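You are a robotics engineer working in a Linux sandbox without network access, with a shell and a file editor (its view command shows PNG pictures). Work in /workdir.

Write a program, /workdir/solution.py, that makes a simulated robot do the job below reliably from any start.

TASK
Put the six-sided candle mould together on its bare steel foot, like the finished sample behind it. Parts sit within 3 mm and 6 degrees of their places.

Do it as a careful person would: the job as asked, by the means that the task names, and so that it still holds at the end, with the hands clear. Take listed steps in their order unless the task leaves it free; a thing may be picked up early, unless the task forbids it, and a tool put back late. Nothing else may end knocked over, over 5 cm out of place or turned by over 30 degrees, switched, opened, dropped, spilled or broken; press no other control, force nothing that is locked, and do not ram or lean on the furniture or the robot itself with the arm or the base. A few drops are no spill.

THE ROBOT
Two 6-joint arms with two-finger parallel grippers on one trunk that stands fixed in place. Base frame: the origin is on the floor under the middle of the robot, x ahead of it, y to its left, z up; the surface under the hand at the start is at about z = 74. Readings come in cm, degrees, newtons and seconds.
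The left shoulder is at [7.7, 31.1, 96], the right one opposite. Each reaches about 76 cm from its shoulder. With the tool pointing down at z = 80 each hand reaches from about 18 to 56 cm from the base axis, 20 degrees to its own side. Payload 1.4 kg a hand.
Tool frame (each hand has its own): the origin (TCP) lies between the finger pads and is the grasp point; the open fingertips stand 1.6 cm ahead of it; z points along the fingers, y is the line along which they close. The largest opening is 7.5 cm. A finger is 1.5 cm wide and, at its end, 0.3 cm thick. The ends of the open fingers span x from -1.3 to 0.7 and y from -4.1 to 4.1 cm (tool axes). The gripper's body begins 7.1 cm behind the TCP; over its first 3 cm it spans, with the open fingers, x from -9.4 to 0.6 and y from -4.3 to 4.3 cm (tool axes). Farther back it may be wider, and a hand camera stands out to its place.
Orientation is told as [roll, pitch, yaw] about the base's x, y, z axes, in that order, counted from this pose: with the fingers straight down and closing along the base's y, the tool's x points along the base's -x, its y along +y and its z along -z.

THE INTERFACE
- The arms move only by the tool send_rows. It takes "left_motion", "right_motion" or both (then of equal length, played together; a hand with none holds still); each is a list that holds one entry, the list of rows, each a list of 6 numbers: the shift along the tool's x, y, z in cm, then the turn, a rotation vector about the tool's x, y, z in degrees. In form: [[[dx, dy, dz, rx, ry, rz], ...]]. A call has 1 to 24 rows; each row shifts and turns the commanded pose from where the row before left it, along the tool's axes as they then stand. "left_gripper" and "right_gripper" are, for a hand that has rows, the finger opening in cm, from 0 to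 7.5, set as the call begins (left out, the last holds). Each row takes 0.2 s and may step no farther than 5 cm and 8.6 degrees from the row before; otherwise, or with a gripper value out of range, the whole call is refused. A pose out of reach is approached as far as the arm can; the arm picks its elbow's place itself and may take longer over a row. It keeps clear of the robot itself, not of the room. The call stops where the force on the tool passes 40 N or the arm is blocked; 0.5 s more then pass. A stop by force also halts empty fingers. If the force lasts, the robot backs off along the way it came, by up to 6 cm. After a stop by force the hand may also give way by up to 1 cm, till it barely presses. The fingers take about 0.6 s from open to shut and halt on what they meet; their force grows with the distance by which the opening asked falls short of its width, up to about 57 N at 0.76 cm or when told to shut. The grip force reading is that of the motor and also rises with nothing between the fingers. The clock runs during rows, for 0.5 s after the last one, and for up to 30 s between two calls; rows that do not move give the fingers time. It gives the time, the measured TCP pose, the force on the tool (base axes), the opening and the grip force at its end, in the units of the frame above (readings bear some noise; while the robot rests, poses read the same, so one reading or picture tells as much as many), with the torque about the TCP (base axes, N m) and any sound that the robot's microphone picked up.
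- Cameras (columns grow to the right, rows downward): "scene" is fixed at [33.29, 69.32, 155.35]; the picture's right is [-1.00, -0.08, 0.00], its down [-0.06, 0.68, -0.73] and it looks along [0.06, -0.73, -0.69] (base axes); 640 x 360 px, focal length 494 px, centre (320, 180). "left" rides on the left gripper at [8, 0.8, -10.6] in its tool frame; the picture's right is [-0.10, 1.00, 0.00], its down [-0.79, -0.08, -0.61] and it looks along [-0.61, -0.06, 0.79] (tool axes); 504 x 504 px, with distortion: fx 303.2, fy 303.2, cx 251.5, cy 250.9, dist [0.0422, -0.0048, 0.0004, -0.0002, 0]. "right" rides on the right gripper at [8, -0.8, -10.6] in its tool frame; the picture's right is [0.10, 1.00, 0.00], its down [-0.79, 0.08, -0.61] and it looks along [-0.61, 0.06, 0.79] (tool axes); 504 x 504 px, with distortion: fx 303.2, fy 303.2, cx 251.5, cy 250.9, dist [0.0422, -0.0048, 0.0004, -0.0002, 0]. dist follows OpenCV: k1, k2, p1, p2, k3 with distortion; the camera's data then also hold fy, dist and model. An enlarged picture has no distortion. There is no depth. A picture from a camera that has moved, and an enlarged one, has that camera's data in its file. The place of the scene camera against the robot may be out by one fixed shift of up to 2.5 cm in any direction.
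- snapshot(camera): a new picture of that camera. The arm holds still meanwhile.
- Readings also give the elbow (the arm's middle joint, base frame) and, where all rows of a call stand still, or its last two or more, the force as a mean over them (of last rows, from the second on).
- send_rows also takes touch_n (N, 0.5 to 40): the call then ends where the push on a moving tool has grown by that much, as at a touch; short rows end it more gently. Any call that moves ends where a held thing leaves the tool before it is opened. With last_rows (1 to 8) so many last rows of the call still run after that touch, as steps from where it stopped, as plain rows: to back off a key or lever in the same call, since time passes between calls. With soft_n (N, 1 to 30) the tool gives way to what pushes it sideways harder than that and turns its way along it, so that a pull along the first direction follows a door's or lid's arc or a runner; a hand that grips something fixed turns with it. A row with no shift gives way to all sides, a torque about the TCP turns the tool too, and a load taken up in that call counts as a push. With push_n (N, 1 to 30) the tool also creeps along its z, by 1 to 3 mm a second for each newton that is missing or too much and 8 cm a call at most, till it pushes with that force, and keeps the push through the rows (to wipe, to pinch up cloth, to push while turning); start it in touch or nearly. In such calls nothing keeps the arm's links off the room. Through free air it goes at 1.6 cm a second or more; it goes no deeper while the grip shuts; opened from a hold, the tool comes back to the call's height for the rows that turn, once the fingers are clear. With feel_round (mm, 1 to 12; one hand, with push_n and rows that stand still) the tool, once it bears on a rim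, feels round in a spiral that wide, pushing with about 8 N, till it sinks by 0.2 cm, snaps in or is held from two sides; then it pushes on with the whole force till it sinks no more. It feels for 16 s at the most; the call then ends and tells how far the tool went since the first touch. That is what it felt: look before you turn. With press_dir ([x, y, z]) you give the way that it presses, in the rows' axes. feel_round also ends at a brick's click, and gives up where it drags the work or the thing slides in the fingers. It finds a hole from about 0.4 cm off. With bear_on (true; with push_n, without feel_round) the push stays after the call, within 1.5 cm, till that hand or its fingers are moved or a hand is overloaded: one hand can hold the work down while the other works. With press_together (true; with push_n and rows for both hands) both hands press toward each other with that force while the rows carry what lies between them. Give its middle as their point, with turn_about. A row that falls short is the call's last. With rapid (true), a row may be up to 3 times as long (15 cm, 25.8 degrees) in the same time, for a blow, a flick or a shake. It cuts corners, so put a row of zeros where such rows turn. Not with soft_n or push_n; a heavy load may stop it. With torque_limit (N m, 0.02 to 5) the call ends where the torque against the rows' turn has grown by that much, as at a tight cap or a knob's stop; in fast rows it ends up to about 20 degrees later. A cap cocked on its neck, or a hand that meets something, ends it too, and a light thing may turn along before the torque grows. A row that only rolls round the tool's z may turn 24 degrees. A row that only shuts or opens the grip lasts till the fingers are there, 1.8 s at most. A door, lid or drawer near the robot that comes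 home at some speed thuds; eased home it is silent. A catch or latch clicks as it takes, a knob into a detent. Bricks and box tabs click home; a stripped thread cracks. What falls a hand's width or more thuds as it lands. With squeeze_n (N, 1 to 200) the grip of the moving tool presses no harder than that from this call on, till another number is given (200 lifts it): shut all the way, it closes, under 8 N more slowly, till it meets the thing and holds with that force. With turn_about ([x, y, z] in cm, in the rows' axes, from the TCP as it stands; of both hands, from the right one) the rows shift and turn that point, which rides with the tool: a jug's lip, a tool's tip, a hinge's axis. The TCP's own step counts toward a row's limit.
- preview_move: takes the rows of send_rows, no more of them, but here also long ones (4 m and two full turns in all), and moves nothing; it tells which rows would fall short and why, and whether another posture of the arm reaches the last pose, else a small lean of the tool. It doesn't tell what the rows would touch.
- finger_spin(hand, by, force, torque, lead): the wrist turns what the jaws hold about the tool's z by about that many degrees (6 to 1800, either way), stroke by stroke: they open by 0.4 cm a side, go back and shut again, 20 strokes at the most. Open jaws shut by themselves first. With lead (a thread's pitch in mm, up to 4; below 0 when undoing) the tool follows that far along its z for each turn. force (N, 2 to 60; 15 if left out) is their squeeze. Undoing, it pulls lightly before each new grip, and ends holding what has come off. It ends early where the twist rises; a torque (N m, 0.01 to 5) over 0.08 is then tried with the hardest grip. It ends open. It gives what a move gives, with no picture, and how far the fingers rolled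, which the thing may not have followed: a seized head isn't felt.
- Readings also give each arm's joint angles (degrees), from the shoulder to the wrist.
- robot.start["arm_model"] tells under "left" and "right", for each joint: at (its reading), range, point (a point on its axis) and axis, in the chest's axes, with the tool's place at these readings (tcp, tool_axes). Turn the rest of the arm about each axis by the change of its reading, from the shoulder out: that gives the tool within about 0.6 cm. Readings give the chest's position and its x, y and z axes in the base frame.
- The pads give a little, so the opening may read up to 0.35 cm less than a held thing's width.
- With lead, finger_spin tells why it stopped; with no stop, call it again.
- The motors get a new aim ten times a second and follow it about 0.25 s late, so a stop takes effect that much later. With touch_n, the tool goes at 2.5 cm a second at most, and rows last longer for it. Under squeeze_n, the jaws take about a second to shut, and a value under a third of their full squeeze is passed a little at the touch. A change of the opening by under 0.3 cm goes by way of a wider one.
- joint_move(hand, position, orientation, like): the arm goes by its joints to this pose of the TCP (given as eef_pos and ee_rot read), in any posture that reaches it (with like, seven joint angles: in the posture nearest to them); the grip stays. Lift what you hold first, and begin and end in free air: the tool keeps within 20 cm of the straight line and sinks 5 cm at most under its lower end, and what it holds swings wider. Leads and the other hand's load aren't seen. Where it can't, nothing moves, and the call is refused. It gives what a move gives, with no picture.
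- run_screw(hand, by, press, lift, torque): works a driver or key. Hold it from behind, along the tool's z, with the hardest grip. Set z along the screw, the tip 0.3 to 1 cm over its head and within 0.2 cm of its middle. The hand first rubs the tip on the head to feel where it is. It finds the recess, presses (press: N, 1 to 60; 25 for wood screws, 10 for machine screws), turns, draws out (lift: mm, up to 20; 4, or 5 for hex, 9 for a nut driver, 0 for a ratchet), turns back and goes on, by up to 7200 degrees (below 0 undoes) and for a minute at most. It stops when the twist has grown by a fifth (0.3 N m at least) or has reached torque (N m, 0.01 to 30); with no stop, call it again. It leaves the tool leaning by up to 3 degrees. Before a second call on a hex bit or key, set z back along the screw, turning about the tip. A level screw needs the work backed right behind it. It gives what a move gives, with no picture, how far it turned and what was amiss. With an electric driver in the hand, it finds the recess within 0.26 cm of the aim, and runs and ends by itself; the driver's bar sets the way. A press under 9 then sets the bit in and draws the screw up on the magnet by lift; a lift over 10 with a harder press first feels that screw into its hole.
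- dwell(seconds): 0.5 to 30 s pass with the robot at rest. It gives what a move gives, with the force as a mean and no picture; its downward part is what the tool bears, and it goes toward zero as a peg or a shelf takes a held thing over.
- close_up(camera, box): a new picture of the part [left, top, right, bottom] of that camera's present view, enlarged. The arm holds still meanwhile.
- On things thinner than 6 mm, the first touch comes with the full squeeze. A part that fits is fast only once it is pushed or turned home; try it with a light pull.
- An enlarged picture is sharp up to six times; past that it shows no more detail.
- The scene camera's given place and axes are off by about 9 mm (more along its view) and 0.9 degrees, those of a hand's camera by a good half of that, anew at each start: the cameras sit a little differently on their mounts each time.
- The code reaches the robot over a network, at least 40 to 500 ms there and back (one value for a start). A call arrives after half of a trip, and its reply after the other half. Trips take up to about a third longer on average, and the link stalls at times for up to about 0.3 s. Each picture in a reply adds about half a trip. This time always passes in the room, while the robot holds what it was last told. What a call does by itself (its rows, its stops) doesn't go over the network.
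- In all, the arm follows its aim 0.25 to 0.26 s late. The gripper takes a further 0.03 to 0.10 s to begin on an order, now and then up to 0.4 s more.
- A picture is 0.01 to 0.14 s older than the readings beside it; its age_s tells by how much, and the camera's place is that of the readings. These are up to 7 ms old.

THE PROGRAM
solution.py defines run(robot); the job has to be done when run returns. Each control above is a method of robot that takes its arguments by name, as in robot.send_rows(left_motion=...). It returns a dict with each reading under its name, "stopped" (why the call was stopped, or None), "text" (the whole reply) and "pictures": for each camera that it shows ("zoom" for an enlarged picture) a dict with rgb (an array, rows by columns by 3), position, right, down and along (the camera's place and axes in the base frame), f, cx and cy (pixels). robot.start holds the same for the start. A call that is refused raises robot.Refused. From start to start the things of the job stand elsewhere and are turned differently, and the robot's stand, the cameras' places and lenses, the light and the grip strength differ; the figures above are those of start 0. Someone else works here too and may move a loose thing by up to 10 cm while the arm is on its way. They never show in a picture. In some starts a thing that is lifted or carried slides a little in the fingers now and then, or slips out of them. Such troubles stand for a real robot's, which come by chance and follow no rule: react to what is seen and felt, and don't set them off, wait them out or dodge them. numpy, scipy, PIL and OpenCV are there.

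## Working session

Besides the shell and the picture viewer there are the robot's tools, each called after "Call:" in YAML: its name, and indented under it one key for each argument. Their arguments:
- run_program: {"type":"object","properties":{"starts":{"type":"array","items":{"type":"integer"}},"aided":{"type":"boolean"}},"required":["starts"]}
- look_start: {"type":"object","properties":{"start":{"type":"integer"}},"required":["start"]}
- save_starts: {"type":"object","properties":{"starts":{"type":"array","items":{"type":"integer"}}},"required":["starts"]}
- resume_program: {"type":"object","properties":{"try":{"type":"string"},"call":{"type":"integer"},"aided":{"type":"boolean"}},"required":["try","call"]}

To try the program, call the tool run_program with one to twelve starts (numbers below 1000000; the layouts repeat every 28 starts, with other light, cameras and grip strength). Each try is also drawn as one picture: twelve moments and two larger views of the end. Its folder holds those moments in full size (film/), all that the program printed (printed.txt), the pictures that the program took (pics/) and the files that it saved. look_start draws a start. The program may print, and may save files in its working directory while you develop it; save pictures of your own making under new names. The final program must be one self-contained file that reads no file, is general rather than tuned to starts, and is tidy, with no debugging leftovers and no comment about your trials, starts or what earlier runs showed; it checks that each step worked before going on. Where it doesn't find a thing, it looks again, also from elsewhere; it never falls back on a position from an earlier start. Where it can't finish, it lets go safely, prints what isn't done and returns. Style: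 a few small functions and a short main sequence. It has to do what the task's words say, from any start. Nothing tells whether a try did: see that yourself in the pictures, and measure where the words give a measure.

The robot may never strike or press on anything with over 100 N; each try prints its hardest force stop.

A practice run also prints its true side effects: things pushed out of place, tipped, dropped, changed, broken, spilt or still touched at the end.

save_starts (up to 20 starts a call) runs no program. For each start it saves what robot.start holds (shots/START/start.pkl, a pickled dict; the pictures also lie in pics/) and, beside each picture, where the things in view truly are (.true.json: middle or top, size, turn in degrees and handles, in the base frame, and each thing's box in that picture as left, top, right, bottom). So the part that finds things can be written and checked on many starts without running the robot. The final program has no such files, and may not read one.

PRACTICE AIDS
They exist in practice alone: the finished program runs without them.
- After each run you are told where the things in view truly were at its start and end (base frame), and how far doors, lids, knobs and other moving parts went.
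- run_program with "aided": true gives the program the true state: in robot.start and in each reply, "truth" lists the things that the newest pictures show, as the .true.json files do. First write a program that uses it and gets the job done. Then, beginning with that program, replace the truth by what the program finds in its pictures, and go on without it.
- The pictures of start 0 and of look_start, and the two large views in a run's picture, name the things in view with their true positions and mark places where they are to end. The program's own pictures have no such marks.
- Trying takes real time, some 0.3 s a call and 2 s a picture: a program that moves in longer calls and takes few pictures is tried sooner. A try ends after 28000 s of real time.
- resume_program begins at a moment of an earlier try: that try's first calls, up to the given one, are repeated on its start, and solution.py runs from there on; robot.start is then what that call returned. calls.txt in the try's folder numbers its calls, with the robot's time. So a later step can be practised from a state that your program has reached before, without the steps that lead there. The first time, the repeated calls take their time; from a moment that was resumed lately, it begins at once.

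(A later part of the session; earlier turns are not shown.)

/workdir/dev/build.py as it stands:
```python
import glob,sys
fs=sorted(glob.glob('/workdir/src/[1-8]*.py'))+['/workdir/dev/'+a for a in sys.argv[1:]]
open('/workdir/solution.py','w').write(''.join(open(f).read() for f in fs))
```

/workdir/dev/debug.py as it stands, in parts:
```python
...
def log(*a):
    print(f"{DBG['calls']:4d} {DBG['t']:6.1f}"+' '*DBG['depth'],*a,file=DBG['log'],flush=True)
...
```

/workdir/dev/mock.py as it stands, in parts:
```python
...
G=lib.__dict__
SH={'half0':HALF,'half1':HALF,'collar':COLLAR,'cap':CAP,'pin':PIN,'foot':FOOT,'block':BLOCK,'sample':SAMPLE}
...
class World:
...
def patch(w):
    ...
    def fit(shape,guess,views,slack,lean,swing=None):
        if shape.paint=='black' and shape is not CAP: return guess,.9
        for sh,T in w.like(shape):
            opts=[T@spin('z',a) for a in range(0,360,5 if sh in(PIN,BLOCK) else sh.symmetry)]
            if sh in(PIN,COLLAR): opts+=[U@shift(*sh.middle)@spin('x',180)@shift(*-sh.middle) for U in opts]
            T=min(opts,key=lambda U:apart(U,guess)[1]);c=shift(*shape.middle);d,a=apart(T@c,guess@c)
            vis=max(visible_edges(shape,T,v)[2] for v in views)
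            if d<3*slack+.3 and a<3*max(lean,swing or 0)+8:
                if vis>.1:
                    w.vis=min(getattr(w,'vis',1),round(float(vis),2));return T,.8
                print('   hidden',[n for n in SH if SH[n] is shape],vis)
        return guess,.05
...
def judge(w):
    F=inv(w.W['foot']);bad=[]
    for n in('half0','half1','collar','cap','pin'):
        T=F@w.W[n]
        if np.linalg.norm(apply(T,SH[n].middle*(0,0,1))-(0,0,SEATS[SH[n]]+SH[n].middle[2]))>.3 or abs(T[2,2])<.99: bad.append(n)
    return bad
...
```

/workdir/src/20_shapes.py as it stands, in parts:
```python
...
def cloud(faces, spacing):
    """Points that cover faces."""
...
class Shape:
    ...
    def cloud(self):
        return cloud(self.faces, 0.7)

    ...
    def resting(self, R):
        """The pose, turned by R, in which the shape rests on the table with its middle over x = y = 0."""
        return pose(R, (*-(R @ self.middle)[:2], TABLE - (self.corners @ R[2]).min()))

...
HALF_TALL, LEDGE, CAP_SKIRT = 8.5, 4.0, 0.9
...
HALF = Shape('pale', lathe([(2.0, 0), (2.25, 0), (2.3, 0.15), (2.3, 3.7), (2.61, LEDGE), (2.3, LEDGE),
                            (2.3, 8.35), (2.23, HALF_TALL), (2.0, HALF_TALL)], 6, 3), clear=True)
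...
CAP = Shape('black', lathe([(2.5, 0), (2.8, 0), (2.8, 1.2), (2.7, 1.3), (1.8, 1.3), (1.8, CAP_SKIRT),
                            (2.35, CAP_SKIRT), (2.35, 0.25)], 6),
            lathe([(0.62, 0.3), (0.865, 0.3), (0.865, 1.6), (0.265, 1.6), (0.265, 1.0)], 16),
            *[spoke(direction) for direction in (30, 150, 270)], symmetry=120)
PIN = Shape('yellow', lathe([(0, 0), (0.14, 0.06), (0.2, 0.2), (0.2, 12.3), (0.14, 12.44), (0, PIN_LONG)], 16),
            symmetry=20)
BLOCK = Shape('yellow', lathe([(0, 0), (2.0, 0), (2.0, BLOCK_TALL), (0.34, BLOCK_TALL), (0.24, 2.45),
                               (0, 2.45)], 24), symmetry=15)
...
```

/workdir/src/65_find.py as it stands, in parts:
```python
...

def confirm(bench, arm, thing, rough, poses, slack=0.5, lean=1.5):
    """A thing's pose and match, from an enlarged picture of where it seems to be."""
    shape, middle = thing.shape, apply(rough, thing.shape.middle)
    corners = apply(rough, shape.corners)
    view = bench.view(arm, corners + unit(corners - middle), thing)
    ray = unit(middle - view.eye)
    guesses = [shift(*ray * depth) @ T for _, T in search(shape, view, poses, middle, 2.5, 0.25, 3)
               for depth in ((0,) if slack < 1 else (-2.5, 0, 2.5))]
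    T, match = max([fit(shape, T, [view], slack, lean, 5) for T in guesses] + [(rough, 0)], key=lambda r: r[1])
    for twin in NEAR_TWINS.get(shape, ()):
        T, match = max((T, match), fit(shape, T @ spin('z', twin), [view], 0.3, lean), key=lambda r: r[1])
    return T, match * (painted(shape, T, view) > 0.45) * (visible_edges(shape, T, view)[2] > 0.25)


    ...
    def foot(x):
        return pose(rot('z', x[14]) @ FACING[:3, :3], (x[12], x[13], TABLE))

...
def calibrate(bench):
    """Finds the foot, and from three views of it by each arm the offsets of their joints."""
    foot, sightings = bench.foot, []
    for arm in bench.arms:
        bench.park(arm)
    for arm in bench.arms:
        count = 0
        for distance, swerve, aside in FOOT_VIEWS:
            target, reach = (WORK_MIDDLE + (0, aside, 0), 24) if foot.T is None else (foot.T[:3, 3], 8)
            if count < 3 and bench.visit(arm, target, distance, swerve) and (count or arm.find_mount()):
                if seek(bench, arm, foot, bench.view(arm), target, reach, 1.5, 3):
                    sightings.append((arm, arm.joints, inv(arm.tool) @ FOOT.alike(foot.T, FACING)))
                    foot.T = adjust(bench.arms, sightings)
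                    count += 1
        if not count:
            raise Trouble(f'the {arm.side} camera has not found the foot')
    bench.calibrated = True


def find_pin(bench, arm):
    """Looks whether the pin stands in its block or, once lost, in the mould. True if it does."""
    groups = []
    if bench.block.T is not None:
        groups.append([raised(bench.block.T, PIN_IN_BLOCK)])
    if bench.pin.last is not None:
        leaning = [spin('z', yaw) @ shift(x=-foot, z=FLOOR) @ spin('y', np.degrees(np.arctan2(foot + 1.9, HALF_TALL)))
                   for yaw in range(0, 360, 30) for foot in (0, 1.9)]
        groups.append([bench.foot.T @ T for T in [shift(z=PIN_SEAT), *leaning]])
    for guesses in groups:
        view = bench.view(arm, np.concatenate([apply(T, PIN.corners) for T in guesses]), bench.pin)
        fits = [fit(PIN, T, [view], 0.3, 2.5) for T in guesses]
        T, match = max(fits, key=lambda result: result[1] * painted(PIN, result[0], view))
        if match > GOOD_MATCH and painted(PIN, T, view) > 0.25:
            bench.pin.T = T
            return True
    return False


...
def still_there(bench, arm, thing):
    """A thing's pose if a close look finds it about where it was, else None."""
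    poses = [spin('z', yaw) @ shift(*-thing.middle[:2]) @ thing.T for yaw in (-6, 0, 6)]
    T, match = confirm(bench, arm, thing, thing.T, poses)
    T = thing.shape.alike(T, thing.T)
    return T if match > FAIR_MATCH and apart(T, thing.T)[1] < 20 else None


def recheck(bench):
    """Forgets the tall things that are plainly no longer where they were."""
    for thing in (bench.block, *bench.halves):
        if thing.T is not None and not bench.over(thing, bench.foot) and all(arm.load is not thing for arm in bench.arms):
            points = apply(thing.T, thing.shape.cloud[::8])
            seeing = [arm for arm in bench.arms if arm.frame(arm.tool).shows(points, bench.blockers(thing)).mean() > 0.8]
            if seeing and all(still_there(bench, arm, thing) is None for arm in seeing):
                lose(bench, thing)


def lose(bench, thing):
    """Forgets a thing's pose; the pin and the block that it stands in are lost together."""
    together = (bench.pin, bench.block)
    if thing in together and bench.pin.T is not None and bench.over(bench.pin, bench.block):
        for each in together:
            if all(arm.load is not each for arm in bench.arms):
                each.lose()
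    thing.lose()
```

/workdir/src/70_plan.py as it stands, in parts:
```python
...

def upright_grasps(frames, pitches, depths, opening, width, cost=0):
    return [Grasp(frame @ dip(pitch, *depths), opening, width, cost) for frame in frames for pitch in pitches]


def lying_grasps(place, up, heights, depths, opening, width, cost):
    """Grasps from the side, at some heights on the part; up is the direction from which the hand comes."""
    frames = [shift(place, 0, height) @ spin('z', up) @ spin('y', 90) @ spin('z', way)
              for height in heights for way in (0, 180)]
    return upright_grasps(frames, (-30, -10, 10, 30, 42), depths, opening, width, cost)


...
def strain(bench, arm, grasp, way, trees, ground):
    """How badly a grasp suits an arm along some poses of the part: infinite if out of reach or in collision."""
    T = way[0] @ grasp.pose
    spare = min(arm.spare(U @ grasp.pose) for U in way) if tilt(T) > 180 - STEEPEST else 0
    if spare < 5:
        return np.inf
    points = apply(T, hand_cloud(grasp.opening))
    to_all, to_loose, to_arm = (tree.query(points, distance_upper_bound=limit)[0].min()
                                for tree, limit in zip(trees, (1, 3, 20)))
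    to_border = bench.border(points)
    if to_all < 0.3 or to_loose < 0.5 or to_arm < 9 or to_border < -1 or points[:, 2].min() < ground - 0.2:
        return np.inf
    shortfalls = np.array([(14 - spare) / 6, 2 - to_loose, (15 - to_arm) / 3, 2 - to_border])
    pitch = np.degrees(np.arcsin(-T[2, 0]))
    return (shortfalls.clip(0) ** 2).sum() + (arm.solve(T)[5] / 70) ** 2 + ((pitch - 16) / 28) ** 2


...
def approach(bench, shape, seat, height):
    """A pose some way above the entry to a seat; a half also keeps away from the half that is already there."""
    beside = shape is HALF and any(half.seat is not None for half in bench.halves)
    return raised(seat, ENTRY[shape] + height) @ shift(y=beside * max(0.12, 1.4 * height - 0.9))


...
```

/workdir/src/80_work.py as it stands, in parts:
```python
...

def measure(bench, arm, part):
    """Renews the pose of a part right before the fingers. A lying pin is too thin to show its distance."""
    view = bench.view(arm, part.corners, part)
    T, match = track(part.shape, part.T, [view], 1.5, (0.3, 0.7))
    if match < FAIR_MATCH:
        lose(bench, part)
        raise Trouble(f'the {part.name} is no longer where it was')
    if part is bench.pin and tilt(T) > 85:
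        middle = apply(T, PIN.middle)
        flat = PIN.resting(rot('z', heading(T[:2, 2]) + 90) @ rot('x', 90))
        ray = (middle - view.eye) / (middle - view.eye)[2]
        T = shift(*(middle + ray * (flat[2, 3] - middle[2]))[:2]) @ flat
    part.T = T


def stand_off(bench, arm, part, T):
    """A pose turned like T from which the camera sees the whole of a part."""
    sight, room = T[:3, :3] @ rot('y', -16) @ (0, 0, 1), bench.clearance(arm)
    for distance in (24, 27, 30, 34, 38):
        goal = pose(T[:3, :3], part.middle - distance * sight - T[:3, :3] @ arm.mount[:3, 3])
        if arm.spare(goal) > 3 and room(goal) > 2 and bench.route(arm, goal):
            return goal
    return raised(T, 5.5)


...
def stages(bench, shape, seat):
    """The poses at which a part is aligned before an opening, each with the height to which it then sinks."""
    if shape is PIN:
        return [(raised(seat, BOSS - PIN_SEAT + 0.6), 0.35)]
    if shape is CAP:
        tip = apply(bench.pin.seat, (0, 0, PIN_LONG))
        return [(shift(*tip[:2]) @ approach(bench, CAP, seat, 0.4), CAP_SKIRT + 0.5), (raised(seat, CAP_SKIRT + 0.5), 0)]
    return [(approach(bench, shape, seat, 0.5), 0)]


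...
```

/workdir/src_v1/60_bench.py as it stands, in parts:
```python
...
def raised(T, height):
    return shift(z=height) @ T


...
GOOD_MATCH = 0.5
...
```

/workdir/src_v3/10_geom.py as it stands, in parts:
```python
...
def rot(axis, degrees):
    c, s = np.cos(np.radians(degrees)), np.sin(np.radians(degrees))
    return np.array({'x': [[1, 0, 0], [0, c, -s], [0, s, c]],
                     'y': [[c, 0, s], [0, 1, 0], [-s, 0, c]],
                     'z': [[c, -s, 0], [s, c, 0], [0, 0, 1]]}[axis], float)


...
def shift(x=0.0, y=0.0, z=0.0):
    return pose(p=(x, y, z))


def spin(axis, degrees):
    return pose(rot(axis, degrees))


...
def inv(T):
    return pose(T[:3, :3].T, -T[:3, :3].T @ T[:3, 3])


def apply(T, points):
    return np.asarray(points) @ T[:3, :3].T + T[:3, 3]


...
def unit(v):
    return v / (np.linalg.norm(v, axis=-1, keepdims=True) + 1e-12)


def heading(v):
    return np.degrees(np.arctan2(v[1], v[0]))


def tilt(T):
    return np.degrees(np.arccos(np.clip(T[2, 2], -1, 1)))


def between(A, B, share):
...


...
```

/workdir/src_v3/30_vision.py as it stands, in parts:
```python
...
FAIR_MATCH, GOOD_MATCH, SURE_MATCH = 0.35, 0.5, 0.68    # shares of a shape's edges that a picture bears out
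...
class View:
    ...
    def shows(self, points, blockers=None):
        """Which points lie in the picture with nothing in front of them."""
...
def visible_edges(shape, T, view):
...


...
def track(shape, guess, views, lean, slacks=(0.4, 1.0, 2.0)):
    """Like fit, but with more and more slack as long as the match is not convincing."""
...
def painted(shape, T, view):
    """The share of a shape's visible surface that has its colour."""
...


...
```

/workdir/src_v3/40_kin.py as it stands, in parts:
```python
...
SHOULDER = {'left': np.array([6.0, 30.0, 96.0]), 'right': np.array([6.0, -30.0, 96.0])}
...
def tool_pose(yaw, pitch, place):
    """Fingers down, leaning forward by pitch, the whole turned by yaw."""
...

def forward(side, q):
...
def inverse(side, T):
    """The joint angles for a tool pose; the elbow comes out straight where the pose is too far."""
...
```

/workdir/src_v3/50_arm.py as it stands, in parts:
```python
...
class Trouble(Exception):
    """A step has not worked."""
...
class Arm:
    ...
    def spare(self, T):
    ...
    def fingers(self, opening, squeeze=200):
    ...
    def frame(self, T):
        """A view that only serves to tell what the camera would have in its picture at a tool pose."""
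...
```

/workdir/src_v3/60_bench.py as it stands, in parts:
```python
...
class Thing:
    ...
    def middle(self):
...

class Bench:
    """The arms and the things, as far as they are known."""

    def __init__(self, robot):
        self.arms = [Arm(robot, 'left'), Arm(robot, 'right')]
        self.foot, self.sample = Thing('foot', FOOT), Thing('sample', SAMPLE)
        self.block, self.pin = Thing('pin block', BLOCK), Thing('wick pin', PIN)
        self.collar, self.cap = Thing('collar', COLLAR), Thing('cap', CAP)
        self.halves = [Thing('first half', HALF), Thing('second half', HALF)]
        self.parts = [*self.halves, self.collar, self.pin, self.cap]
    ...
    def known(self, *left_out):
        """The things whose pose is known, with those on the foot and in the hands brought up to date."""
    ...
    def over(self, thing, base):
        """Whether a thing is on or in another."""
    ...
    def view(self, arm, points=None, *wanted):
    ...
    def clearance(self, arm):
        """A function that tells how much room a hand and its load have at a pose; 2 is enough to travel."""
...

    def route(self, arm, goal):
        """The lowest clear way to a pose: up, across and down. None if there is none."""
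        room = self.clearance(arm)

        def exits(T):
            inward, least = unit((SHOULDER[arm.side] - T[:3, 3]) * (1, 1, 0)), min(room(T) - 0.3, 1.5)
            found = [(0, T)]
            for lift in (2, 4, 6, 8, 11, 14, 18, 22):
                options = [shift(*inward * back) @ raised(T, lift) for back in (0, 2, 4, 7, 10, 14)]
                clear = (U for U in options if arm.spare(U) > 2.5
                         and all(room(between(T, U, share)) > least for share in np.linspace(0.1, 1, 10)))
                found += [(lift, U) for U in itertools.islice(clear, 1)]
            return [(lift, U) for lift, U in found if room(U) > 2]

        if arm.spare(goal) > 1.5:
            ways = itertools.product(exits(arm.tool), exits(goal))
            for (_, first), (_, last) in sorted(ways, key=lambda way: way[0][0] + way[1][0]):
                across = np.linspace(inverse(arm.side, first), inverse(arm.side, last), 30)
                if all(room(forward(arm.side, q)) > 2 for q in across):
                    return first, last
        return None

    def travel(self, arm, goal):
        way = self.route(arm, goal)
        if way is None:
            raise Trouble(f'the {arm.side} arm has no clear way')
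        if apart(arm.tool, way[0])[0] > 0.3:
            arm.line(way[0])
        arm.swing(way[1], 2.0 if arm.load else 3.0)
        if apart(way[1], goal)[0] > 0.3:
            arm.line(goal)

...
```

```bash
cd /workdir; python - <<'E'
p='src/60_bench.py'
s=open(p).read()
a=s.index('    def route(self'); b=s.index('    def travel(self')
s=s[:a]+'''    def route(self, arm, goal):
        """The lowest clear way to a pose: up, across and down. None if there is none."""
        room = self.clearance(arm)
        if arm.spare(goal) > 1.5:
            ways = itertools.product(exits(arm, arm.tool, room), exits(arm, goal, room))
            for (_, first), (_, last) in sorted(ways, key=lambda way: way[0][0] + way[1][0]):
                across = np.linspace(inverse(arm.side, first), inverse(arm.side, last), 30)
                if all(room(forward(arm.side, q)) > 2 for q in across):
                    return first, last
        return None

'''+s[b:]
s=s.replace('''class Bench:
''','''def exits(arm, T, room):
    """Poses with room to travel that lie at or above a pose, each with its lift; the hand may have to straighten."""
    inward, least = unit((SHOULDER[arm.side] - T[:3, 3]) * (1, 1, 0)), min(room(T) - 0.3, 1.5)
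    easy, found = tool_pose(heading(-inward), 25, T[:3, 3]), [(0, T)]
    for lift in (2, 4, 6, 8, 11, 14, 18, 22):
        options = (shift(*inward * back) @ raised(between(T, easy, share), lift)
                   for share in (0, lift / 25) for back in (0, 2, 4, 7, 10, 14))
        clear = (U for U in options if arm.spare(U) > 2.5
                 and all(room(between(T, U, share)) > least for share in np.linspace(0.1, 1, 10)))
        found += [(lift, U) for U in itertools.islice(clear, 1)]
    return [(lift, U) for lift, U in found if room(U) > 2]


class Bench:
''')
open(p,'w').write(s)
p='src/65_find.py'
s=open(p).read()
s=s.replace("return T, match * (painted(shape, T, view) > 0.45) * (visible_edges(shape, T, view)[2] > 0.25)","return T, match * (has_colour(shape, T, view) and visible_edges(shape, T, view)[2] > 0.25)")
s=s.replace("if match > GOOD_MATCH and painted(PIN, T, view) > 0.25:","if match > GOOD_MATCH and has_colour(PIN, T, view):")
s=s.replace('''def confirm(''','''def has_colour(shape, T, view):
    return painted(shape, T, view) > (0.25 if shape is PIN else 0.45)


def confirm(''')
open(p,'w').write(s)
E
sed -n '/^ 240 .*fit#266/,$p' runs/026_start22/trace.txt | head -8 | cut -c1-140;  sed -n '/^ 208 /,$p' runs/026_start14/trace.txt | grep -v '> line\|> settle\|> fingers' | head -16 | cut -c1-140
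```

```text
 240  510.4     fit#266 pin m=0.58 d=[-0.34 -0.23  0.17  0.03  0.36 -0.  ] at=[35.28 15.75 73.99] tilt=90.1 vis=[1.0] 0.1s
 240  510.4    < confirm 0.00
 240  510.4    > lose  wick pin
 240  510.4    ! locate Trouble('the wick pin is no longer where it was')
 240  510.4   ! pick Trouble('the wick pin is no longer where it was')
 240  510.4  ! assemble Trouble('the wick pin is no longer where it was')
 240  510.4 > assemble 
 240  510.4  > survey 
 208  494.8   < line miss [-0.03 -0.09  0.12] 0.1
 209  499.3   < settle miss [ 0.07 -0.01  0.08] 0.2
 210  499.3   fit#312 pin m=0.76 d=[-0.22 -0.46 -0.2  -0.05 -0.22  0.  ] at=[40.76  4.17 73.73] tilt=90.0 vis=[1.0] 0.1s
 211  504.3   < settle miss [ 0.01  0.09 -0.17] 0.2
 212  504.3   fit#313 pin m=0.67 d=[-0.03 -0.51 -0.17  0.25  0.01  0.  ] at=[40.13  4.58 73.72] tilt=90.2 vis=[1.0] 0.1s
 212  504.3   fit#314 pin m=0.67 d=[-0.05 -0.81 -0.11  1.83 -0.11  0.  ] at=[40.18  4.54 73.59] tilt=91.8 vis=[1.0] 0.1s
 213  509.4   < settle miss [ 0.04  0.02 -0.15] 0.3
 214  509.4   fit#315 pin m=0.54 d=[ 0.04 -0.5  -0.24  0.12  0.01  0.  ] at=[39.42  5.12 73.72] tilt=90.1 vis=[1.0] 0.1s
 214  509.4   fit#316 pin m=0.59 d=[ 0.01 -0.88 -0.1  -0.18  0.1   0.  ] at=[39.51  5.02 73.3 ] tilt=89.8 vis=[1.0] 0.1s
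 215  514.6   < settle miss [ 0.1  -0.01 -0.  ] 0.1
 216  514.6   fit#317 pin m=0.53 d=[-0.13 -0.42  0.03  0.86 -0.13  0.  ] at=[38.6   5.53 73.88] tilt=90.9 vis=[1.0] 0.1s
 216  514.6   fit#318 pin m=0.50 d=[-0.16 -0.9  -0.2   1.58 -0.18  0.  ] at=[38.39  5.63 73.48] tilt=91.6 vis=[1.0] 0.1s
 217  517.7   < line miss [-0.06 -0.06  0.19] 0.4
 218  517.7   fit#319 pin m=0.50 d=[-0.18 -0.33 -0.12 -0.03 -0.21  0.  ] at=[37.98  5.78 73.87] tilt=90.0 vis=[1.0] 0.1s
 218  517.7   fit#320 pin m=0.52 d=[-0.19 -0.5   0.27  0.19 -0.22  0.  ] at=[38.3   5.55 73.72] tilt=90.2 vis=[1.0] 0.1s
 219  520.2   < line miss [ 0.17 -0.07  0.24] 0.6
```

```bash
cd /workdir; python - <<'E'
p='src/80_work.py'
s=open(p).read()
old=s[s.index('def measure('):s.index('def stand_off(')]
new='''def measure(bench, arm, part):
    """Renews the pose of a part right before the fingers. A lying pin, too thin to show its depth, is on the table."""
    views = [bench.view(arm, part.corners, part)]
    if part is bench.pin and tilt(part.T) > 85:
        flat = shift(*part.middle[:2]) @ PIN.resting(rot('z', heading(part.T[:2, 2]) + 90) @ rot('x', 90))
        T, match = fit(PIN, flat, views, (0.4, 0.02, 0.4), 1.0)
    else:
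        T, match = track(part.shape, part.T, views, 1.5, (0.3, 0.7))
    if match < FAIR_MATCH:
        lose(bench, part)
        raise Trouble(f'the {part.name} is no longer where it was')
    part.T = T


'''
s=s.replace(old,new)
open(p,'w').write(s)
E
sed -i 's/if d<3\*slack+.3 and/if d<3*np.max(slack)+.3 and/' dev/mock.py
cd dev; (python mock.py $(seq 0 13) > m1.out 2>&1 & python mock.py $(seq 14 27) > m2.out 2>&1; wait); cat m1.out m2.out | cut -c1-110 | grep -v "mould is together"; cd ..; python dev/build.py debug.py drop.py
```

```text
0 bad ['pin'] calls 224 {'fixed': 7.0, 'table': -0.5, 'spare': 5.8, 'arms': 27.9} vis 0.2 36s
1 bad ['pin'] calls 201 {'fixed': 3.6, 'table': 0.0, 'spare': 3.5, 'arms': 28.2} vis 0.32 24s
2 bad ['pin'] calls 205 {'fixed': 8.0, 'table': 0.0, 'spare': 8.0, 'arms': 30.3} vis 0.32 24s
3 bad ['pin'] calls 211 {'fixed': 5.5, 'table': 0.0, 'spare': 3.6, 'arms': 28.4} vis 0.32 25s
4 bad ['pin'] calls 206 {'fixed': 8.5, 'table': 0.0, 'spare': 4.8, 'arms': 25.7} vis 0.32 22s
5 bad ['pin'] calls 204 {'fixed': 99, 'table': 0.0, 'spare': 4.5, 'arms': 23.6} vis 0.32 24s
6 bad ['pin'] calls 205 {'fixed': 5.4, 'table': 0.0, 'spare': 5.5, 'arms': 29.2} vis 0.26 23s
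7 bad ['pin'] calls 201 {'fixed': 5.4, 'table': 0.0, 'spare': 10.2, 'arms': 26.0} vis 0.3 22s
8 bad ['pin'] calls 211 {'fixed': 6.6, 'table': 0.0, 'spare': 4.7, 'arms': 28.1} vis 0.26 23s
9 bad ['pin'] calls 210 {'fixed': 99, 'table': 0.0, 'spare': 2.3, 'arms': 29.8} vis 0.26 24s
10 bad ['pin'] calls 206 {'fixed': 99, 'table': 0.0, 'spare': 5.7, 'arms': 31.3} vis 0.2 23s
11 bad ['pin'] calls 206 {'fixed': 99, 'table': 0.0, 'spare': 11.9, 'arms': 29.6} vis 0.32 22s
12 bad ['pin'] calls 204 {'fixed': 99, 'table': 0.0, 'spare': 1.9, 'arms': 31.4} vis 0.31 23s
13 bad ['pin'] calls 207 {'fixed': 99, 'table': 0.0, 'spare': 5.4, 'arms': 26.0} vis 0.21 15s
14 bad ['pin'] calls 202 {'fixed': 3.6, 'table': 0.0, 'spare': 6.2, 'arms': 26.0} vis 0.21 24s
15 bad ['pin'] calls 207 {'fixed': 8.9, 'table': 0.0, 'spare': 10.4, 'arms': 25.6} vis 0.32 23s
16 bad ['pin'] calls 204 {'fixed': 7.1, 'table': 0.0, 'spare': 3.5, 'arms': 26.4} vis 0.32 24s
17 bad ['pin'] calls 209 {'fixed': 99, 'table': 0.0, 'spare': 4.9, 'arms': 26.3} vis 0.19 23s
18 bad ['pin'] calls 207 {'fixed': 3.3, 'table': 0.0, 'spare': 4.4, 'arms': 30.3} vis 0.26 21s
19 bad ['pin'] calls 205 {'fixed': 99, 'table': 0.0, 'spare': 11.4, 'arms': 24.9} vis 0.32 21s
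20 bad ['pin'] calls 203 {'fixed': 99, 'table': 0.0, 'spare': 7.3, 'arms': 27.3} vis 0.26 24s
21 bad ['pin'] calls 209 {'fixed': 4.9, 'table': 0.0, 'spare': 6.5, 'arms': 23.8} vis 0.32 24s
22 bad ['pin'] calls 206 {'fixed': 99, 'table': 0.0, 'spare': 8.5, 'arms': 28.1} vis 0.26 21s
23 bad ['pin'] calls 204 {'fixed': 99, 'table': 0.0, 'spare': 10.0, 'arms': 24.9} vis 0.26 22s
24 bad ['pin'] calls 207 {'fixed': 99, 'table': 0.0, 'spare': 6.2, 'arms': 25.8} vis 0.3 23s
25 bad ['pin'] calls 206 {'fixed': 99, 'table': 0.0, 'spare': 5.7, 'arms': 30.4} vis 0.26 23s
26 bad ['pin'] calls 209 {'fixed': 99, 'table': 0.0, 'spare': 2.9, 'arms': 29.1} vis 0.24 22s
27 bad ['pin'] calls 206 {'fixed': 8.6, 'table': 0.0, 'spare': 2.9, 'arms': 24.2} vis 0.27 23s
```

```bash
cd /workdir; python - <<'E'
p='src/80_work.py'
s=open(p).read()
s=s.replace('''    if match < FAIR_MATCH:
        raise Trouble('the mould is not seen where it was')
''','''    if match < FAIR_MATCH:
        bench.calibrated = False
        raise Trouble('the mould is not seen where it was')
''')
open(p,'w').write(s)
p='src/65_find.py'
s=open(p).read()
s=s.replace("else (foot.T[:3, 3], 8)","else (foot.T[:3, 3], 12)")
open(p,'w').write(s)
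E
cd dev; cat > t_move.py <<'E'
import sys
from mock import *
import traceback
def trial(seed,what=None):
    s=seed%28;w=World(s);patch(w);rng=np.random.default_rng(seed);st={'desc':''}
    n=what or rng.choice(['half0','half1','collar','cap','pin','collar','cap']);group=[n]+['block']*(n=='pin')
    def hook(w,side):
        if st['desc'] or w.calls<40 or any(w.held.values()): return False
        if n!='foot' and np.linalg.norm(w.T[side][:3,3]-w.W[n][:3,3])>24: return False
        if n!='foot' and np.linalg.norm(w.W[n][:2,3]-w.W['foot'][:2,3])<3: return False
        if n=='foot': group.extend(k for k in ('half0','half1','collar') if np.linalg.norm(w.W[k][:2,3]-w.W['foot'][:2,3])<3)
        others=cKDTree(np.concatenate([apply(w.W[k],SH[k].cloud) for k in SH if k not in group]+[w.fixed]))
        for _ in range(999):
            d=rot('z',rng.uniform(0,360))@(rng.uniform(4,10),0,0);T=shift(*d)@w.W[n]@spin('z',rng.uniform(-30,30)*(n!='foot'))
            if others.query(apply(T,SH[n].cloud))[0].min()>(4 if n=='pin' else 2.5) and T[0,3]>24: break
        ch=T@inv(w.W[n])
        for k in group: w.W[k]=ch@w.W[k]
        st['desc']=f'{n} by {d[:2].round()} to {T[:2,3].round()}'
        return False
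    w.hook=hook;log=[];G['ROUNDS']=5;G['print']=lambda *a:log.append(str(a[0])[:40]);t=time.time()
    try: G['run'](w)
    except Exception as e: log.append(traceback.format_exc()[-400:])
    del G['print']
    print(seed,st['desc'],log[:-1] if log[-1].startswith('The') else log,[b for b in judge(w) if b!='pin'],w.calls,'fix',w.near['fixed'],flush=True)
a=sys.argv[1:]
what=a.pop(0) if not a[0].isdigit() else None
for s in map(int,a): trial(s,what)
E
(python t_move.py $(seq 0 19) > m1.out 2>&1 & (python t_move.py foot 1 2 3; python t_move.py $(seq 20 35)) > m2.out 2>&1; wait); cat m1.out m2.out | grep -v hidden | cut -c1-200
```

```text
0 collar by [-1.  4.] to [42. -5.] ['the collar is no longer where it was'] [] 234 fix 7.0
1 cap by [ 5. -1.] to [ 59. -35.] ['the cap is no longer where it was'] [] 210 fix 4.1
2 collar by [-7. -5.] to [ 46. -33.] ['the collar is no longer where it was'] [] 212 fix 5.4
3 collar by [-6.  4.] to [54. -9.] ['the collar is no longer where it was'] [] 216 fix 5.5
4 collar by [4. 8.] to [29. 26.] ['the collar is no longer where it was'] [] 215 fix 8.5
5 pin by [ 3. -7.] to [ 41. -29.] ['the wick pin is no longer where it was'] [] 210 fix 99
6 cap by [-3.  5.] to [ 41. -21.] ['the cap is no longer where it was'] [] 208 fix 5.4
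7 cap by [ 7. -5.] to [ 49. -38.] ['the cap is no longer where it was', 'no grasp fits the cap', 'no grasp fits the cap', 'no grasp fits the cap', 'no grasp fits the cap', 'Not fitted: cap'] ['cap'] 1
8 collar by [ 6. -0.] to [52. 16.] ['the collar is no longer where it was'] [] 217 fix 6.6
9 collar by [-2. -9.] to [ 45. -27.] ['the collar is no longer where it was'] [] 215 fix 5.1
10 collar by [-5. -0.] to [40. -7.] ['the collar is no longer where it was'] [] 214 fix 99
11 half0 by [6. 8.] to [ 37. -14.] ['the first half is no longer where it was'] [] 215 fix 99
12 pin by [ 5. -2.] to [ 60. -19.] [] [] 213 fix 99
13 cap by [ 5. -7.] to [ 53. -13.] ['the cap is no longer where it was'] [] 215 fix 99
14 half1 by [-5.  6.] to [50. 35.] ['the second half is no longer where it wa'] [] 214 fix 3.6
15 cap by [ 2. -6.] to [ 32. -28.] ['the cap is no longer where it was'] [] 215 fix 8.9
16 cap by [-4.  2.] to [ 46. -28.] ['the cap is no longer where it was'] [] 210 fix 7.9
17 collar by [1. 6.] to [37. 18.] ['the collar is no longer where it was'] [] 215 fix 99
18 cap by [-1. -6.] to [ 53. -27.] ['the cap is no longer where it was'] [] 210 fix 4.0
19 pin by [ 5. -3.] to [51. -5.] [] [] 213 fix 99
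1 foot by [ 3. -2.] to [53. -8.] ['the left arm does not reach'] [] 238 fix 3.6
2 foot by [-0.  6.] to [50. -0.] [] [] 206 fix 7.3
3 foot by [ 3. -2.] to [48.  2.] ['the left arm does not reach'] [] 244 fix 4.6
20 cap by [-5.  1.] to [ 44. -17.] ['the cap is no longer where it was'] [] 211 fix 99
21 collar by [7. 6.] to [33. 33.] ['the collar is no longer where it was'] [] 216 fix 4.9
22 collar by [-10.   3.] to [28. 10.] ['the collar is no longer where it was'] [] 213 fix 99
23 half0 by [-3. -4.] to [36. 26.] ['the first half is no longer where it was'] [] 209 fix 99
24 collar by [7. 4.] to [34. 10.] ['the collar is no longer where it was'] [] 211 fix 99
25 cap by [5. 0.] to [39.  6.] ['the cap is no longer where it was'] [] 212 fix 99
26 cap by [0. 4.] to [52. 12.] ['the cap is no longer where it was'] [] 236 fix 99
27 half0 by [-2.  4.] to [40. 27.] ['the first half is no longer where it was'] [] 212 fix 8.6
28 pin by [ 6. -6.] to [ 67. -11.] [] [] 234 fix 7.0
29 cap by [-7. -0.] to [ 47. -33.] ['the cap is no longer where it was'] [] 207 fix 3.5
30 half0 by [-4.  2.] to [42. 15.] ['the first half is no longer where it was'] [] 211 fix 8.0
31 cap by [-2. -4.] to [30.  2.] ['the cap is no longer where it was'] [] 216 fix 5.5
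32 cap by [-6. -3.] to [ 41. -26.] ['the cap is no longer where it was'] [] 212 fix 6.2
33 cap by [0. 4.] to [ 29. -15.] ['the cap is no longer where it was'] [] 213 fix 99
34 half0 by [-9.  1.] to [36.  1.] [] [] 214 fix 5.4
35 half0 by [3. 2.] to [33. -4.] ['the first half is no longer where it was'] [] 212 fix 5.4
```

```bash
cd /workdir; sed -i 's/or to_border < -1 or/or to_border < -3 or/' src/70_plan.py; (cd dev; python t_move.py 7 | grep -v hidden | cut -c1-200); python dev/build.py; awk 'length>120{print FILENAME":"FNR": "length}' src/*.py; python - <<'E'
import ast,re,collections
s=open('/workdir/solution.py').read()
t=ast.parse(s)
names=[n.name for n in ast.walk(t) if isinstance(n,(ast.FunctionDef,ast.ClassDef))]+[x.id for n in t.body if isinstance(n,ast.Assign) for tt in n.targets for x in ast.walk(tt) if isinstance(x,ast.Name)]
for n in names:
    if len(re.findall(r'\b'+n+r'\b',s))<2: print('unused',n)
print('dups',[n for n,c in collections.Counter(n.name for n in t.body if isinstance(n,ast.FunctionDef)).items() if c>1])
print(sorted(((n.end_lineno-n.lineno+1,n.name) for n in ast.walk(t) if isinstance(n,ast.FunctionDef)),reverse=True)[:10]); print(len(s.split('\n')))
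E
python -m pyflakes solution.py 2>&1 | head
```

```text
7 cap by [ 7. -5.] to [ 49. -38.] ['the cap is no longer where it was'] [] 210 fix 0.1
src/65_find.py:132: 122
src/65_find.py:134: 121
src/80_work.py:195: 121
unused run
dups []
[(33, 'search'), (32, 'pick'), (25, 'free_hand'), (24, 'fit'), (22, 'send'), (21, 'grasps'), (18, 'sink'), (17, 'find_pin'), (17, 'calibrate'), (16, 'steps')]
1437
python3.13: No module named pyflakes
```

```bash
cd /workdir; python - <<'E'
p='src/65_find.py'
s=open(p).read()
a=s.index('def recheck('); b=s.index('def lose(')
s=s[:a]+'''def recheck(bench):
    """Forgets the tall things that are plainly no longer where they were."""
    for thing in bench.known(*[arm.load for arm in bench.arms]):
        if thing.shape in (BLOCK, HALF) and not bench.over(thing, bench.foot):
            points, blockers = apply(thing.T, thing.shape.cloud[::8]), bench.blockers(thing)
            seeing = [arm for arm in bench.arms if arm.frame(arm.tool).shows(points, blockers).mean() > 0.8]
            if seeing and all(still_there(bench, arm, thing) is None for arm in seeing):
                lose(bench, thing)


'''+s[b:]
open(p,'w').write(s)
p='src/80_work.py'
s=open(p).read()
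s=s.replace('''        return [(shift(*tip[:2]) @ approach(bench, CAP, seat, 0.4), CAP_SKIRT + 0.5), (raised(seat, CAP_SKIRT + 0.5), 0)]
''','''        clear = CAP_SKIRT + 0.5
        return [(shift(*tip[:2]) @ approach(bench, CAP, seat, 0.4), clear), (raised(seat, clear), 0)]
''')
open(p,'w').write(s)
p='src/10_geom.py'
s=open(p).read()
s='''"""Puts the six-sided candle mould together on its foot: two halves, collar, wick pin and centring cap.

The parts are found by fitting their shapes to the hand cameras' pictures. Each is picked, aligned over its place by
sight, lowered step by step and looked at again once it is let go.
"""
'''+s
open(p,'w').write(s)
p='src/70_plan.py'
s=open(p).read()
s=s.replace("def upright_grasps(","def top_grasps(").replace("upright_grasps(","top_grasps(").replace("lying_grasps(","side_grasps(")
s=s.replace('''def top_grasps(frames, pitches, depths, opening, width, cost=0):
''','''def top_grasps(frames, pitches, depths, opening, width, cost=0):
    """Grasps that come down the z axes of some frames on the part."""
''')
open(p,'w').write(s)
E
awk 'length>120{print FILENAME":"FNR": "length}' src/*.py; sed -n 1,60p src/70_plan.py; cd dev; python mock.py 0 5 | cut -c1-120; python t_move.py 12 28 34 | grep -v hidden | cut -c1-150; cd ..; python dev/build.py debug.py drop.py
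```

```text
# ---------------------------------------------------------------- choosing grasps

Grasp = collections.namedtuple('Grasp', 'pose opening width cost')    # the tool in the part's frame; cost at a seat
Move = collections.namedtuple('Move', 'cost arm part index target final')    # final: target is a seat on the foot

ENTRY = {HALF: RIM - FLOOR, COLLAR: HALF_TALL - LEDGE, PIN: FLOOR + HALF_TALL - PIN_SEAT,
         CAP: PIN_SEAT + PIN_LONG - SEATS[CAP]}    # how far above its seat a part is free of the mould
SPOTS = [(-12, 0), (-9, 10), (-9, -10), (0, 14), (0, -14), (-6, 20), (-6, -20), (-17, 8), (-17, -8), (-14, 18),
         (-14, -18)]    # from the foot, to set parts down
STEEPEST = 65    # the most that a hand may lean


def dip(pitch, depth, centred=None):
    """The tool pose in which the fingers reach down to a depth below the origin, evenly to both sides of it."""
    outline = np.concatenate([np.linspace(a, b, 30) for a, b in itertools.pairwise(FINGER_PLATE)])
    x, _, z = apply(tool_pose(0, pitch, (0, 0, 0)), outline).T
    x = x[z <= z.min() + (centred or depth)]
    return tool_pose(0, pitch, (-(x.min() + x.max()) / 2, 0, -z.min() - depth))


def top_grasps(frames, pitches, depths, opening, width, cost=0):
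    """Grasps that come down the z axes of some frames on the part."""
    return [Grasp(frame @ dip(pitch, *depths), opening, width, cost) for frame in frames for pitch in pitches]


def side_grasps(place, up, heights, depths, opening, width, cost):
    """Grasps from the side, at some heights on the part; up is the direction from which the hand comes."""
    frames = [shift(place, 0, height) @ spin('z', up) @ spin('y', 90) @ spin('z', way)
              for height in heights for way in (0, 180)]
    return top_grasps(frames, (-30, -10, 10, 30, 42), depths, opening, width, cost)


@functools.cache
def grasps(shape):
    """Halves are taken by the top of a wall, collar and cap across their flats, the pin by its top.

    A half that lies is taken by a free edge or across its back, only to be turned or stood up on the table.
    """
    low, high = (-6, 1, 8, 15, 22, 29, 36), (1, 8, 15, 22, 29, 36, 43, 50)
    if shape is HALF:
        found = side_grasps(0, 90, (7, 2), (-0.05, 0.5), OPEN, 5.2, np.inf)
        for wall in (-60, 0, 60):
            frames = [spin('z', wall) @ shift(0, 2.15, HALF_TALL) @ spin('z', way) for way in (0, 180)]
            found += top_grasps(frames, high, (1.4,), 2.4, 0.3, 0.5 * (wall != 0))
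        for side in (1, -1):
            found += side_grasps(2.48 * side, 30 * side - 90, (7, 2), (1.3,), 3.4, 0.3, np.inf)
        return found
    if shape is PIN:
        frames = [spin('z', yaw) @ shift(z=PIN_LONG) for yaw in range(0, 360, 20)]
        return (top_grasps(frames, high, (2.2, 0.7), 3.0, 0.4)
                + side_grasps(0, 90, (11.5, 6, 1), (0.2,), 3.0, 0.4, 0))
    top, width = (1.4, 5.7) if shape is COLLAR else (1.3, 5.6)
    frames = [spin('z', yaw) @ shift(z=top) for yaw in range(0, 360, 60)]
    return top_grasps(frames, low, (top - 0.15,), OPEN, width)


def strain(bench, arm, grasp, way, trees, ground):
    """How badly a grasp suits an arm along some poses of the part: infinite if out of reach or in collision."""
The mould is together.
0 bad ['pin'] calls 224 {'fixed': 7.0, 'table': -0.5, 'spare': 5.8, 'arms': 27.9} vis 0.2 19s
The mould is together.
5 bad ['pin'] calls 204 {'fixed': 99, 'table': 0.0, 'spare': 4.5, 'arms': 23.6} vis 0.32 14s
12 pin by [ 5. -2.] to [ 60. -19.] [] [] 213 fix 99
28 pin by [ 6. -6.] to [ 67. -11.] [] [] 234 fix 7.0
34 half0 by [-9.  1.] to [36.  1.] [] [] 214 fix 5.4
```

Call:
run_program:
  starts: [14,22,26,12,13,15]
  aided: true

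```text
start 14: the program ran to its end; ended at 744 s after 335 calls; force stops 0; side effects: none; picture: runs/027_start14/film.png
truly, at the start (base frame, cm): brass wick pin middle [59.0, -1.9, 80.7], turned -74.0 degrees; clear mould half middle [40.3, 22.3, 78.2], turned 108.0 degrees; clear mould half middle [55.0, 27.6, 78.2], turned -178.0 degrees; red collar middle [40.0, -7.1, 74.7], turned 141.0 degrees; black centring cap middle [47.2, -18.2, 74.8], turned -23.0 degrees; mould foot middle [50.0, 9.0, 75.4], turned -90.0 degrees; glass dome middle [52.0, -35.0, 83.1], turned -90.0 degrees; green stem holder middle [39.0, -41.0, 75.6], turned -90.0 degrees; pin block middle [59.2, -2.0, 75.3], turned -74.0 degrees; finished sample middle [67.5, 11.0, 81.9], turned -90.0 degrees
truly, at the end (base frame, cm): brass wick pin middle [50.0, 9.0, 80.6], turned -126.0 degrees; clear mould half middle [48.7, 9.0, 80.0], turned 90.0 degrees; clear mould half middle [51.3, 9.0, 80.0], turned -90.0 degrees; red collar middle [50.0, 9.0, 80.5], turned 150.0 degrees; black centring cap middle [50.0, 9.0, 84.2], turned 30.0 degrees; glass dome middle [52.0, -35.0, 83.1], turned -90.0 degrees; mould foot middle [50.0, 9.0, 75.4], turned -90.0 degrees
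the fingers do not get down to the collar
forced drop ('pin', 0, 'swing')
the arm stopped: the thing left the tool
The mould is together.
calls 335 fits 323 real 889 cpu 124

start 22: the program ran to its end; ended at 818 s after 389 calls; force stops 0; side effects: none; picture: runs/027_start22/film.png
truly, at the start (base frame, cm): brass wick pin middle [50.8, -10.6, 80.7], turned -117.0 degrees; clear mould half middle [48.2, 21.4, 78.2], turned -22.0 degrees; clear mould half middle [35.5, 17.0, 78.2], turned 22.0 degrees; red collar middle [37.8, 7.0, 74.7], turned 44.0 degrees; black centring cap middle [41.1, -8.3, 74.8], turned 49.0 degrees; green stem holder middle [39.0, -46.0, 75.6], turned -90.0 degrees; glass dome middle [52.0, -40.0, 83.1], turned -90.0 degrees; mould foot middle [50.0, 4.0, 75.4], turned -90.0 degrees; walnut base middle [50.0, -60.0, 75.3], turned -90.0 degrees; pin block middle [50.9, -10.8, 75.3], turned -117.0 degrees; finished sample middle [67.5, 6.0, 81.9], turned -90.0 degrees
truly, at the end (base frame, cm): brass wick pin middle [50.0, 4.0, 80.6], turned 86.0 degrees; clear mould half middle [51.3, 4.1, 80.0], turned -90.0 degrees; clear mould half middle [48.6, 4.0, 80.0], turned 90.0 degrees; red collar middle [50.0, 4.0, 80.5], turned 30.0 degrees; black centring cap middle [50.0, 4.0, 84.2], turned 30.0 degrees; glass dome middle [52.0, -40.0, 83.1], turned -90.0 degrees; green stem holder middle [39.0, -46.0, 75.6], turned -90.0 degrees; pin block middle [50.8, -10.8, 75.3], turned -117.0 degrees; short amber wall middle [30.7, 63.0, 77.0], turned -90.0 degrees; short amber wall middle [34.9, 63.0, 77.0], turned -90.0 degrees
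forced drop ('pin', 0, 'swing')
the arm stopped: the thing left the tool
the wick pin is no longer where it was
The mould is together.
calls 389 fits 447 real 1075 cpu 160

start 26: the program ran to its end; ended at 739 s after 309 calls; force stops 0; side effects: none; picture: runs/027_start26/film.png
truly, at the start (base frame, cm): brass wick pin middle [57.6, -21.1, 80.7], turned -114.0 degrees; clear mould half middle [40.4, 7.8, 78.2], turned 50.0 degrees; clear mould half middle [40.6, -10.9, 78.2], turned 136.0 degrees; red collar middle [48.0, -18.8, 74.7], turned -173.0 degrees; black centring cap middle [51.6, 8.1, 74.8], turned 47.0 degrees; green stem holder middle [44.0, -56.0, 75.6], turned -90.0 degrees; glass dome middle [57.0, -50.0, 83.1], turned -90.0 degrees; mould foot middle [55.0, -6.0, 75.4], turned -90.0 degrees; walnut base middle [55.0, -70.0, 75.3], turned -90.0 degrees; short stem middle [56.0, -83.5, 77.1], turned -90.0 degrees; pin block middle [57.7, -21.2, 75.3], turned -114.0 degrees
truly, at the end (base frame, cm): brass wick pin middle [55.0, -6.0, 80.6], turned -86.0 degrees; clear mould half middle [56.3, -6.0, 80.0], turned -90.0 degrees; clear mould half middle [53.7, -6.0, 80.0], turned 90.0 degrees; red collar middle [55.1, -6.0, 80.5], turned -150.0 degrees; black centring cap middle [55.1, -6.0, 84.2], turned 30.0 degrees; short amber wall middle [35.7, 53.0, 77.0], turned -90.0 degrees; short amber wall middle [39.9, 53.0, 77.0], turned -90.0 degrees; long amber wall middle [44.1, 53.0, 77.0], turned -90.0 degrees; wall rest middle [42.0, 53.0, 74.9], turned -90.0 degrees; long amber wall middle [48.3, 53.0, 77.0], turned -90.0 degrees; pin block middle [57.5, -21.4, 75.3], turned -115.0 degrees; glass dome middle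 [57.0, -50.0, 83.1], turned -90.0 degrees; green stem holder middle [44.0, -56.0, 75.6], turned -90.0 degrees
forced drop ('pin', 0, 'swing')
the arm stopped: the thing left the tool
The mould is together.
calls 309 fits 271 real 865 cpu 104

start 12: the program ran to its end; ended at 590 s after 277 calls; force stops 0; side effects: none; picture: runs/027_start12/film.png
truly, at the start (base frame, cm): brass wick pin middle [55.0, -17.4, 80.7], turned -87.0 degrees; clear mould half middle [39.2, 12.6, 78.2], turned 102.0 degrees; clear mould half middle [53.1, 6.7, 78.2], turned -65.0 degrees; red collar middle [37.0, -8.8, 74.7], turned -177.0 degrees; black centring cap middle [45.4, -19.9, 74.8], turned -104.0 degrees; short amber wall middle [30.7, 53.0, 77.0], turned -90.0 degrees; short amber wall middle [34.9, 53.0, 77.0], turned -90.0 degrees; long amber wall middle [39.1, 53.0, 77.0], turned -90.0 degrees; wall rest middle [37.0, 53.0, 74.9], turned -90.0 degrees; long amber wall middle [43.3, 53.0, 77.0], turned -90.0 degrees; mould foot middle [50.0, -6.0, 75.4], turned -90.0 degrees; pin block middle [55.1, -17.5, 75.3], turned -87.0 degrees
truly, at the end (base frame, cm): brass wick pin middle [50.0, -6.0, 80.6], turned -71.0 degrees; clear mould half middle [48.7, -6.0, 80.0], turned 90.0 degrees; clear mould half middle [51.3, -6.0, 80.0], turned -90.0 degrees; red collar middle [50.0, -6.0, 80.5], turned 150.0 degrees; black centring cap middle [49.9, -6.0, 84.2], turned -90.0 degrees; short amber wall middle [30.7, 53.0, 77.0], turned -90.0 degrees; short amber wall middle [34.9, 53.0, 77.0], turned -90.0 degrees; long amber wall middle [39.1, 53.0, 77.0], turned -90.0 degrees; wall rest middle [37.0, 53.0, 74.9], turned -90.0 degrees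; glass dome middle [52.0, -50.0, 83.1], turned -90.0 degrees; long amber wall middle [43.3, 53.0, 77.0], turned -90.0 degrees; pin block middle [55.1, -17.5, 75.3], turned -87.0 degrees; mould foot middle [50.0, -6.0, 75.4], turned -90.0 degrees; green stem holder middle [39.0, -56.0, 75.6], turned -90.0 degrees
forced drop ('half', 0, 'lift')
the arm stopped: the thing left the tool
the collar is no longer where it was
The mould is together.
calls 277 fits 219 real 722 cpu 104

start 13: the program ran to its end; ended at 679 s after 325 calls; force stops 0; side effects: none; picture: runs/027_start13/film.png
truly, at the start (base frame, cm): brass wick pin middle [58.6, -2.9, 80.7], turned -108.0 degrees; clear mould half middle [52.8, 27.5, 78.2], turned 66.0 degrees; clear mould half middle [42.2, 29.1, 78.2], turned 63.0 degrees; red collar middle [43.7, 19.2, 74.7], turned -179.0 degrees; black centring cap middle [47.7, -6.1, 74.8], turned 129.0 degrees; green stem holder middle [39.0, -41.0, 75.6], turned -90.0 degrees; glass dome middle [52.0, -35.0, 83.1], turned -90.0 degrees; walnut base middle [50.0, -55.0, 75.3], turned -90.0 degrees; mould foot middle [50.0, 9.0, 75.4], turned -90.0 degrees; short stem middle [51.0, -68.5, 77.1], turned -90.0 degrees; leaflet middle [68.4, -58.0, 88.8], turned -90.0 degrees; finished sample middle [67.5, 11.0, 81.9], turned -90.0 degrees
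truly, at the end (base frame, cm): brass wick pin middle [50.0, 9.0, 80.6], turned -97.0 degrees; clear mould half middle [48.7, 9.0, 80.0], turned 90.0 degrees; clear mould half middle [51.3, 9.0, 80.0], turned -90.0 degrees; red collar middle [50.0, 9.0, 80.5], turned 150.0 degrees; black centring cap middle [50.0, 9.0, 84.2], turned 150.0 degrees; glass dome middle [52.0, -35.0, 83.1], turned -90.0 degrees; mould foot middle [50.0, 9.0, 75.4], turned -90.0 degrees
forced drop ('half', 1, 'swing')
the arm stopped: the thing left the tool
the fingers do not get down to the first half
the fingers do not get down to the cap
The mould is together.
calls 325 fits 302 real 863 cpu 144

start 15: the program ran to its end; ended at 842 s after 328 calls; force stops 0; side effects: none; picture: runs/027_start15/film.png
truly, at the start (base frame, cm): brass wick pin middle [52.9, -15.9, 80.7], turned -61.0 degrees; clear mould half middle [27.8, -7.4, 78.2], turned 22.0 degrees; clear mould half middle [29.8, 5.7, 78.2], turned -32.0 degrees; red collar middle [42.8, -24.1, 74.7], turned -28.0 degrees; black centring cap middle [30.0, -22.7, 74.8], turned 58.0 degrees; glass dome middle [42.0, -50.0, 83.1], turned -90.0 degrees; mould foot middle [40.0, -6.0, 75.4], turned -90.0 degrees; pin block middle [53.1, -15.9, 75.3], turned -61.0 degrees; green stem holder middle [29.0, -56.0, 75.6], turned -90.0 degrees; finished sample middle [57.5, -4.0, 81.9], turned -90.0 degrees
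truly, at the end (base frame, cm): brass wick pin middle [40.0, -6.0, 80.6], turned -41.0 degrees; clear mould half middle [38.7, -6.0, 80.0], turned 90.0 degrees; clear mould half middle [41.3, -6.0, 80.0], turned -90.0 degrees; red collar middle [40.1, -6.0, 80.5], turned -30.0 degrees; black centring cap middle [40.0, -6.0, 84.2], turned 30.0 degrees; glass dome middle [42.0, -50.0, 83.1], turned -90.0 degrees; long amber wall middle [29.1, 53.0, 77.0], turned -90.0 degrees; short amber wall middle [24.9, 53.0, 77.0], turned -90.0 degrees; long amber wall middle [33.3, 53.0, 77.0], turned -90.0 degrees; short amber wall middle [20.7, 53.0, 77.0], turned -90.0 degrees; mould foot middle [40.0, -6.0, 75.4], turned -90.0 degrees; wall rest middle [27.0, 53.0, 74.9], turned -90.0 degrees; green stem holder middle [29.0, -56.0, 75.6], turned -90.0 degrees; pin block middle [53.1, -15.9, 75.3], turned -61.0 degrees
forced drop ('half', 0, 'swing')
the arm stopped: the thing left the tool
The mould is together.
calls 328 fits 266 real 958 cpu 130
```

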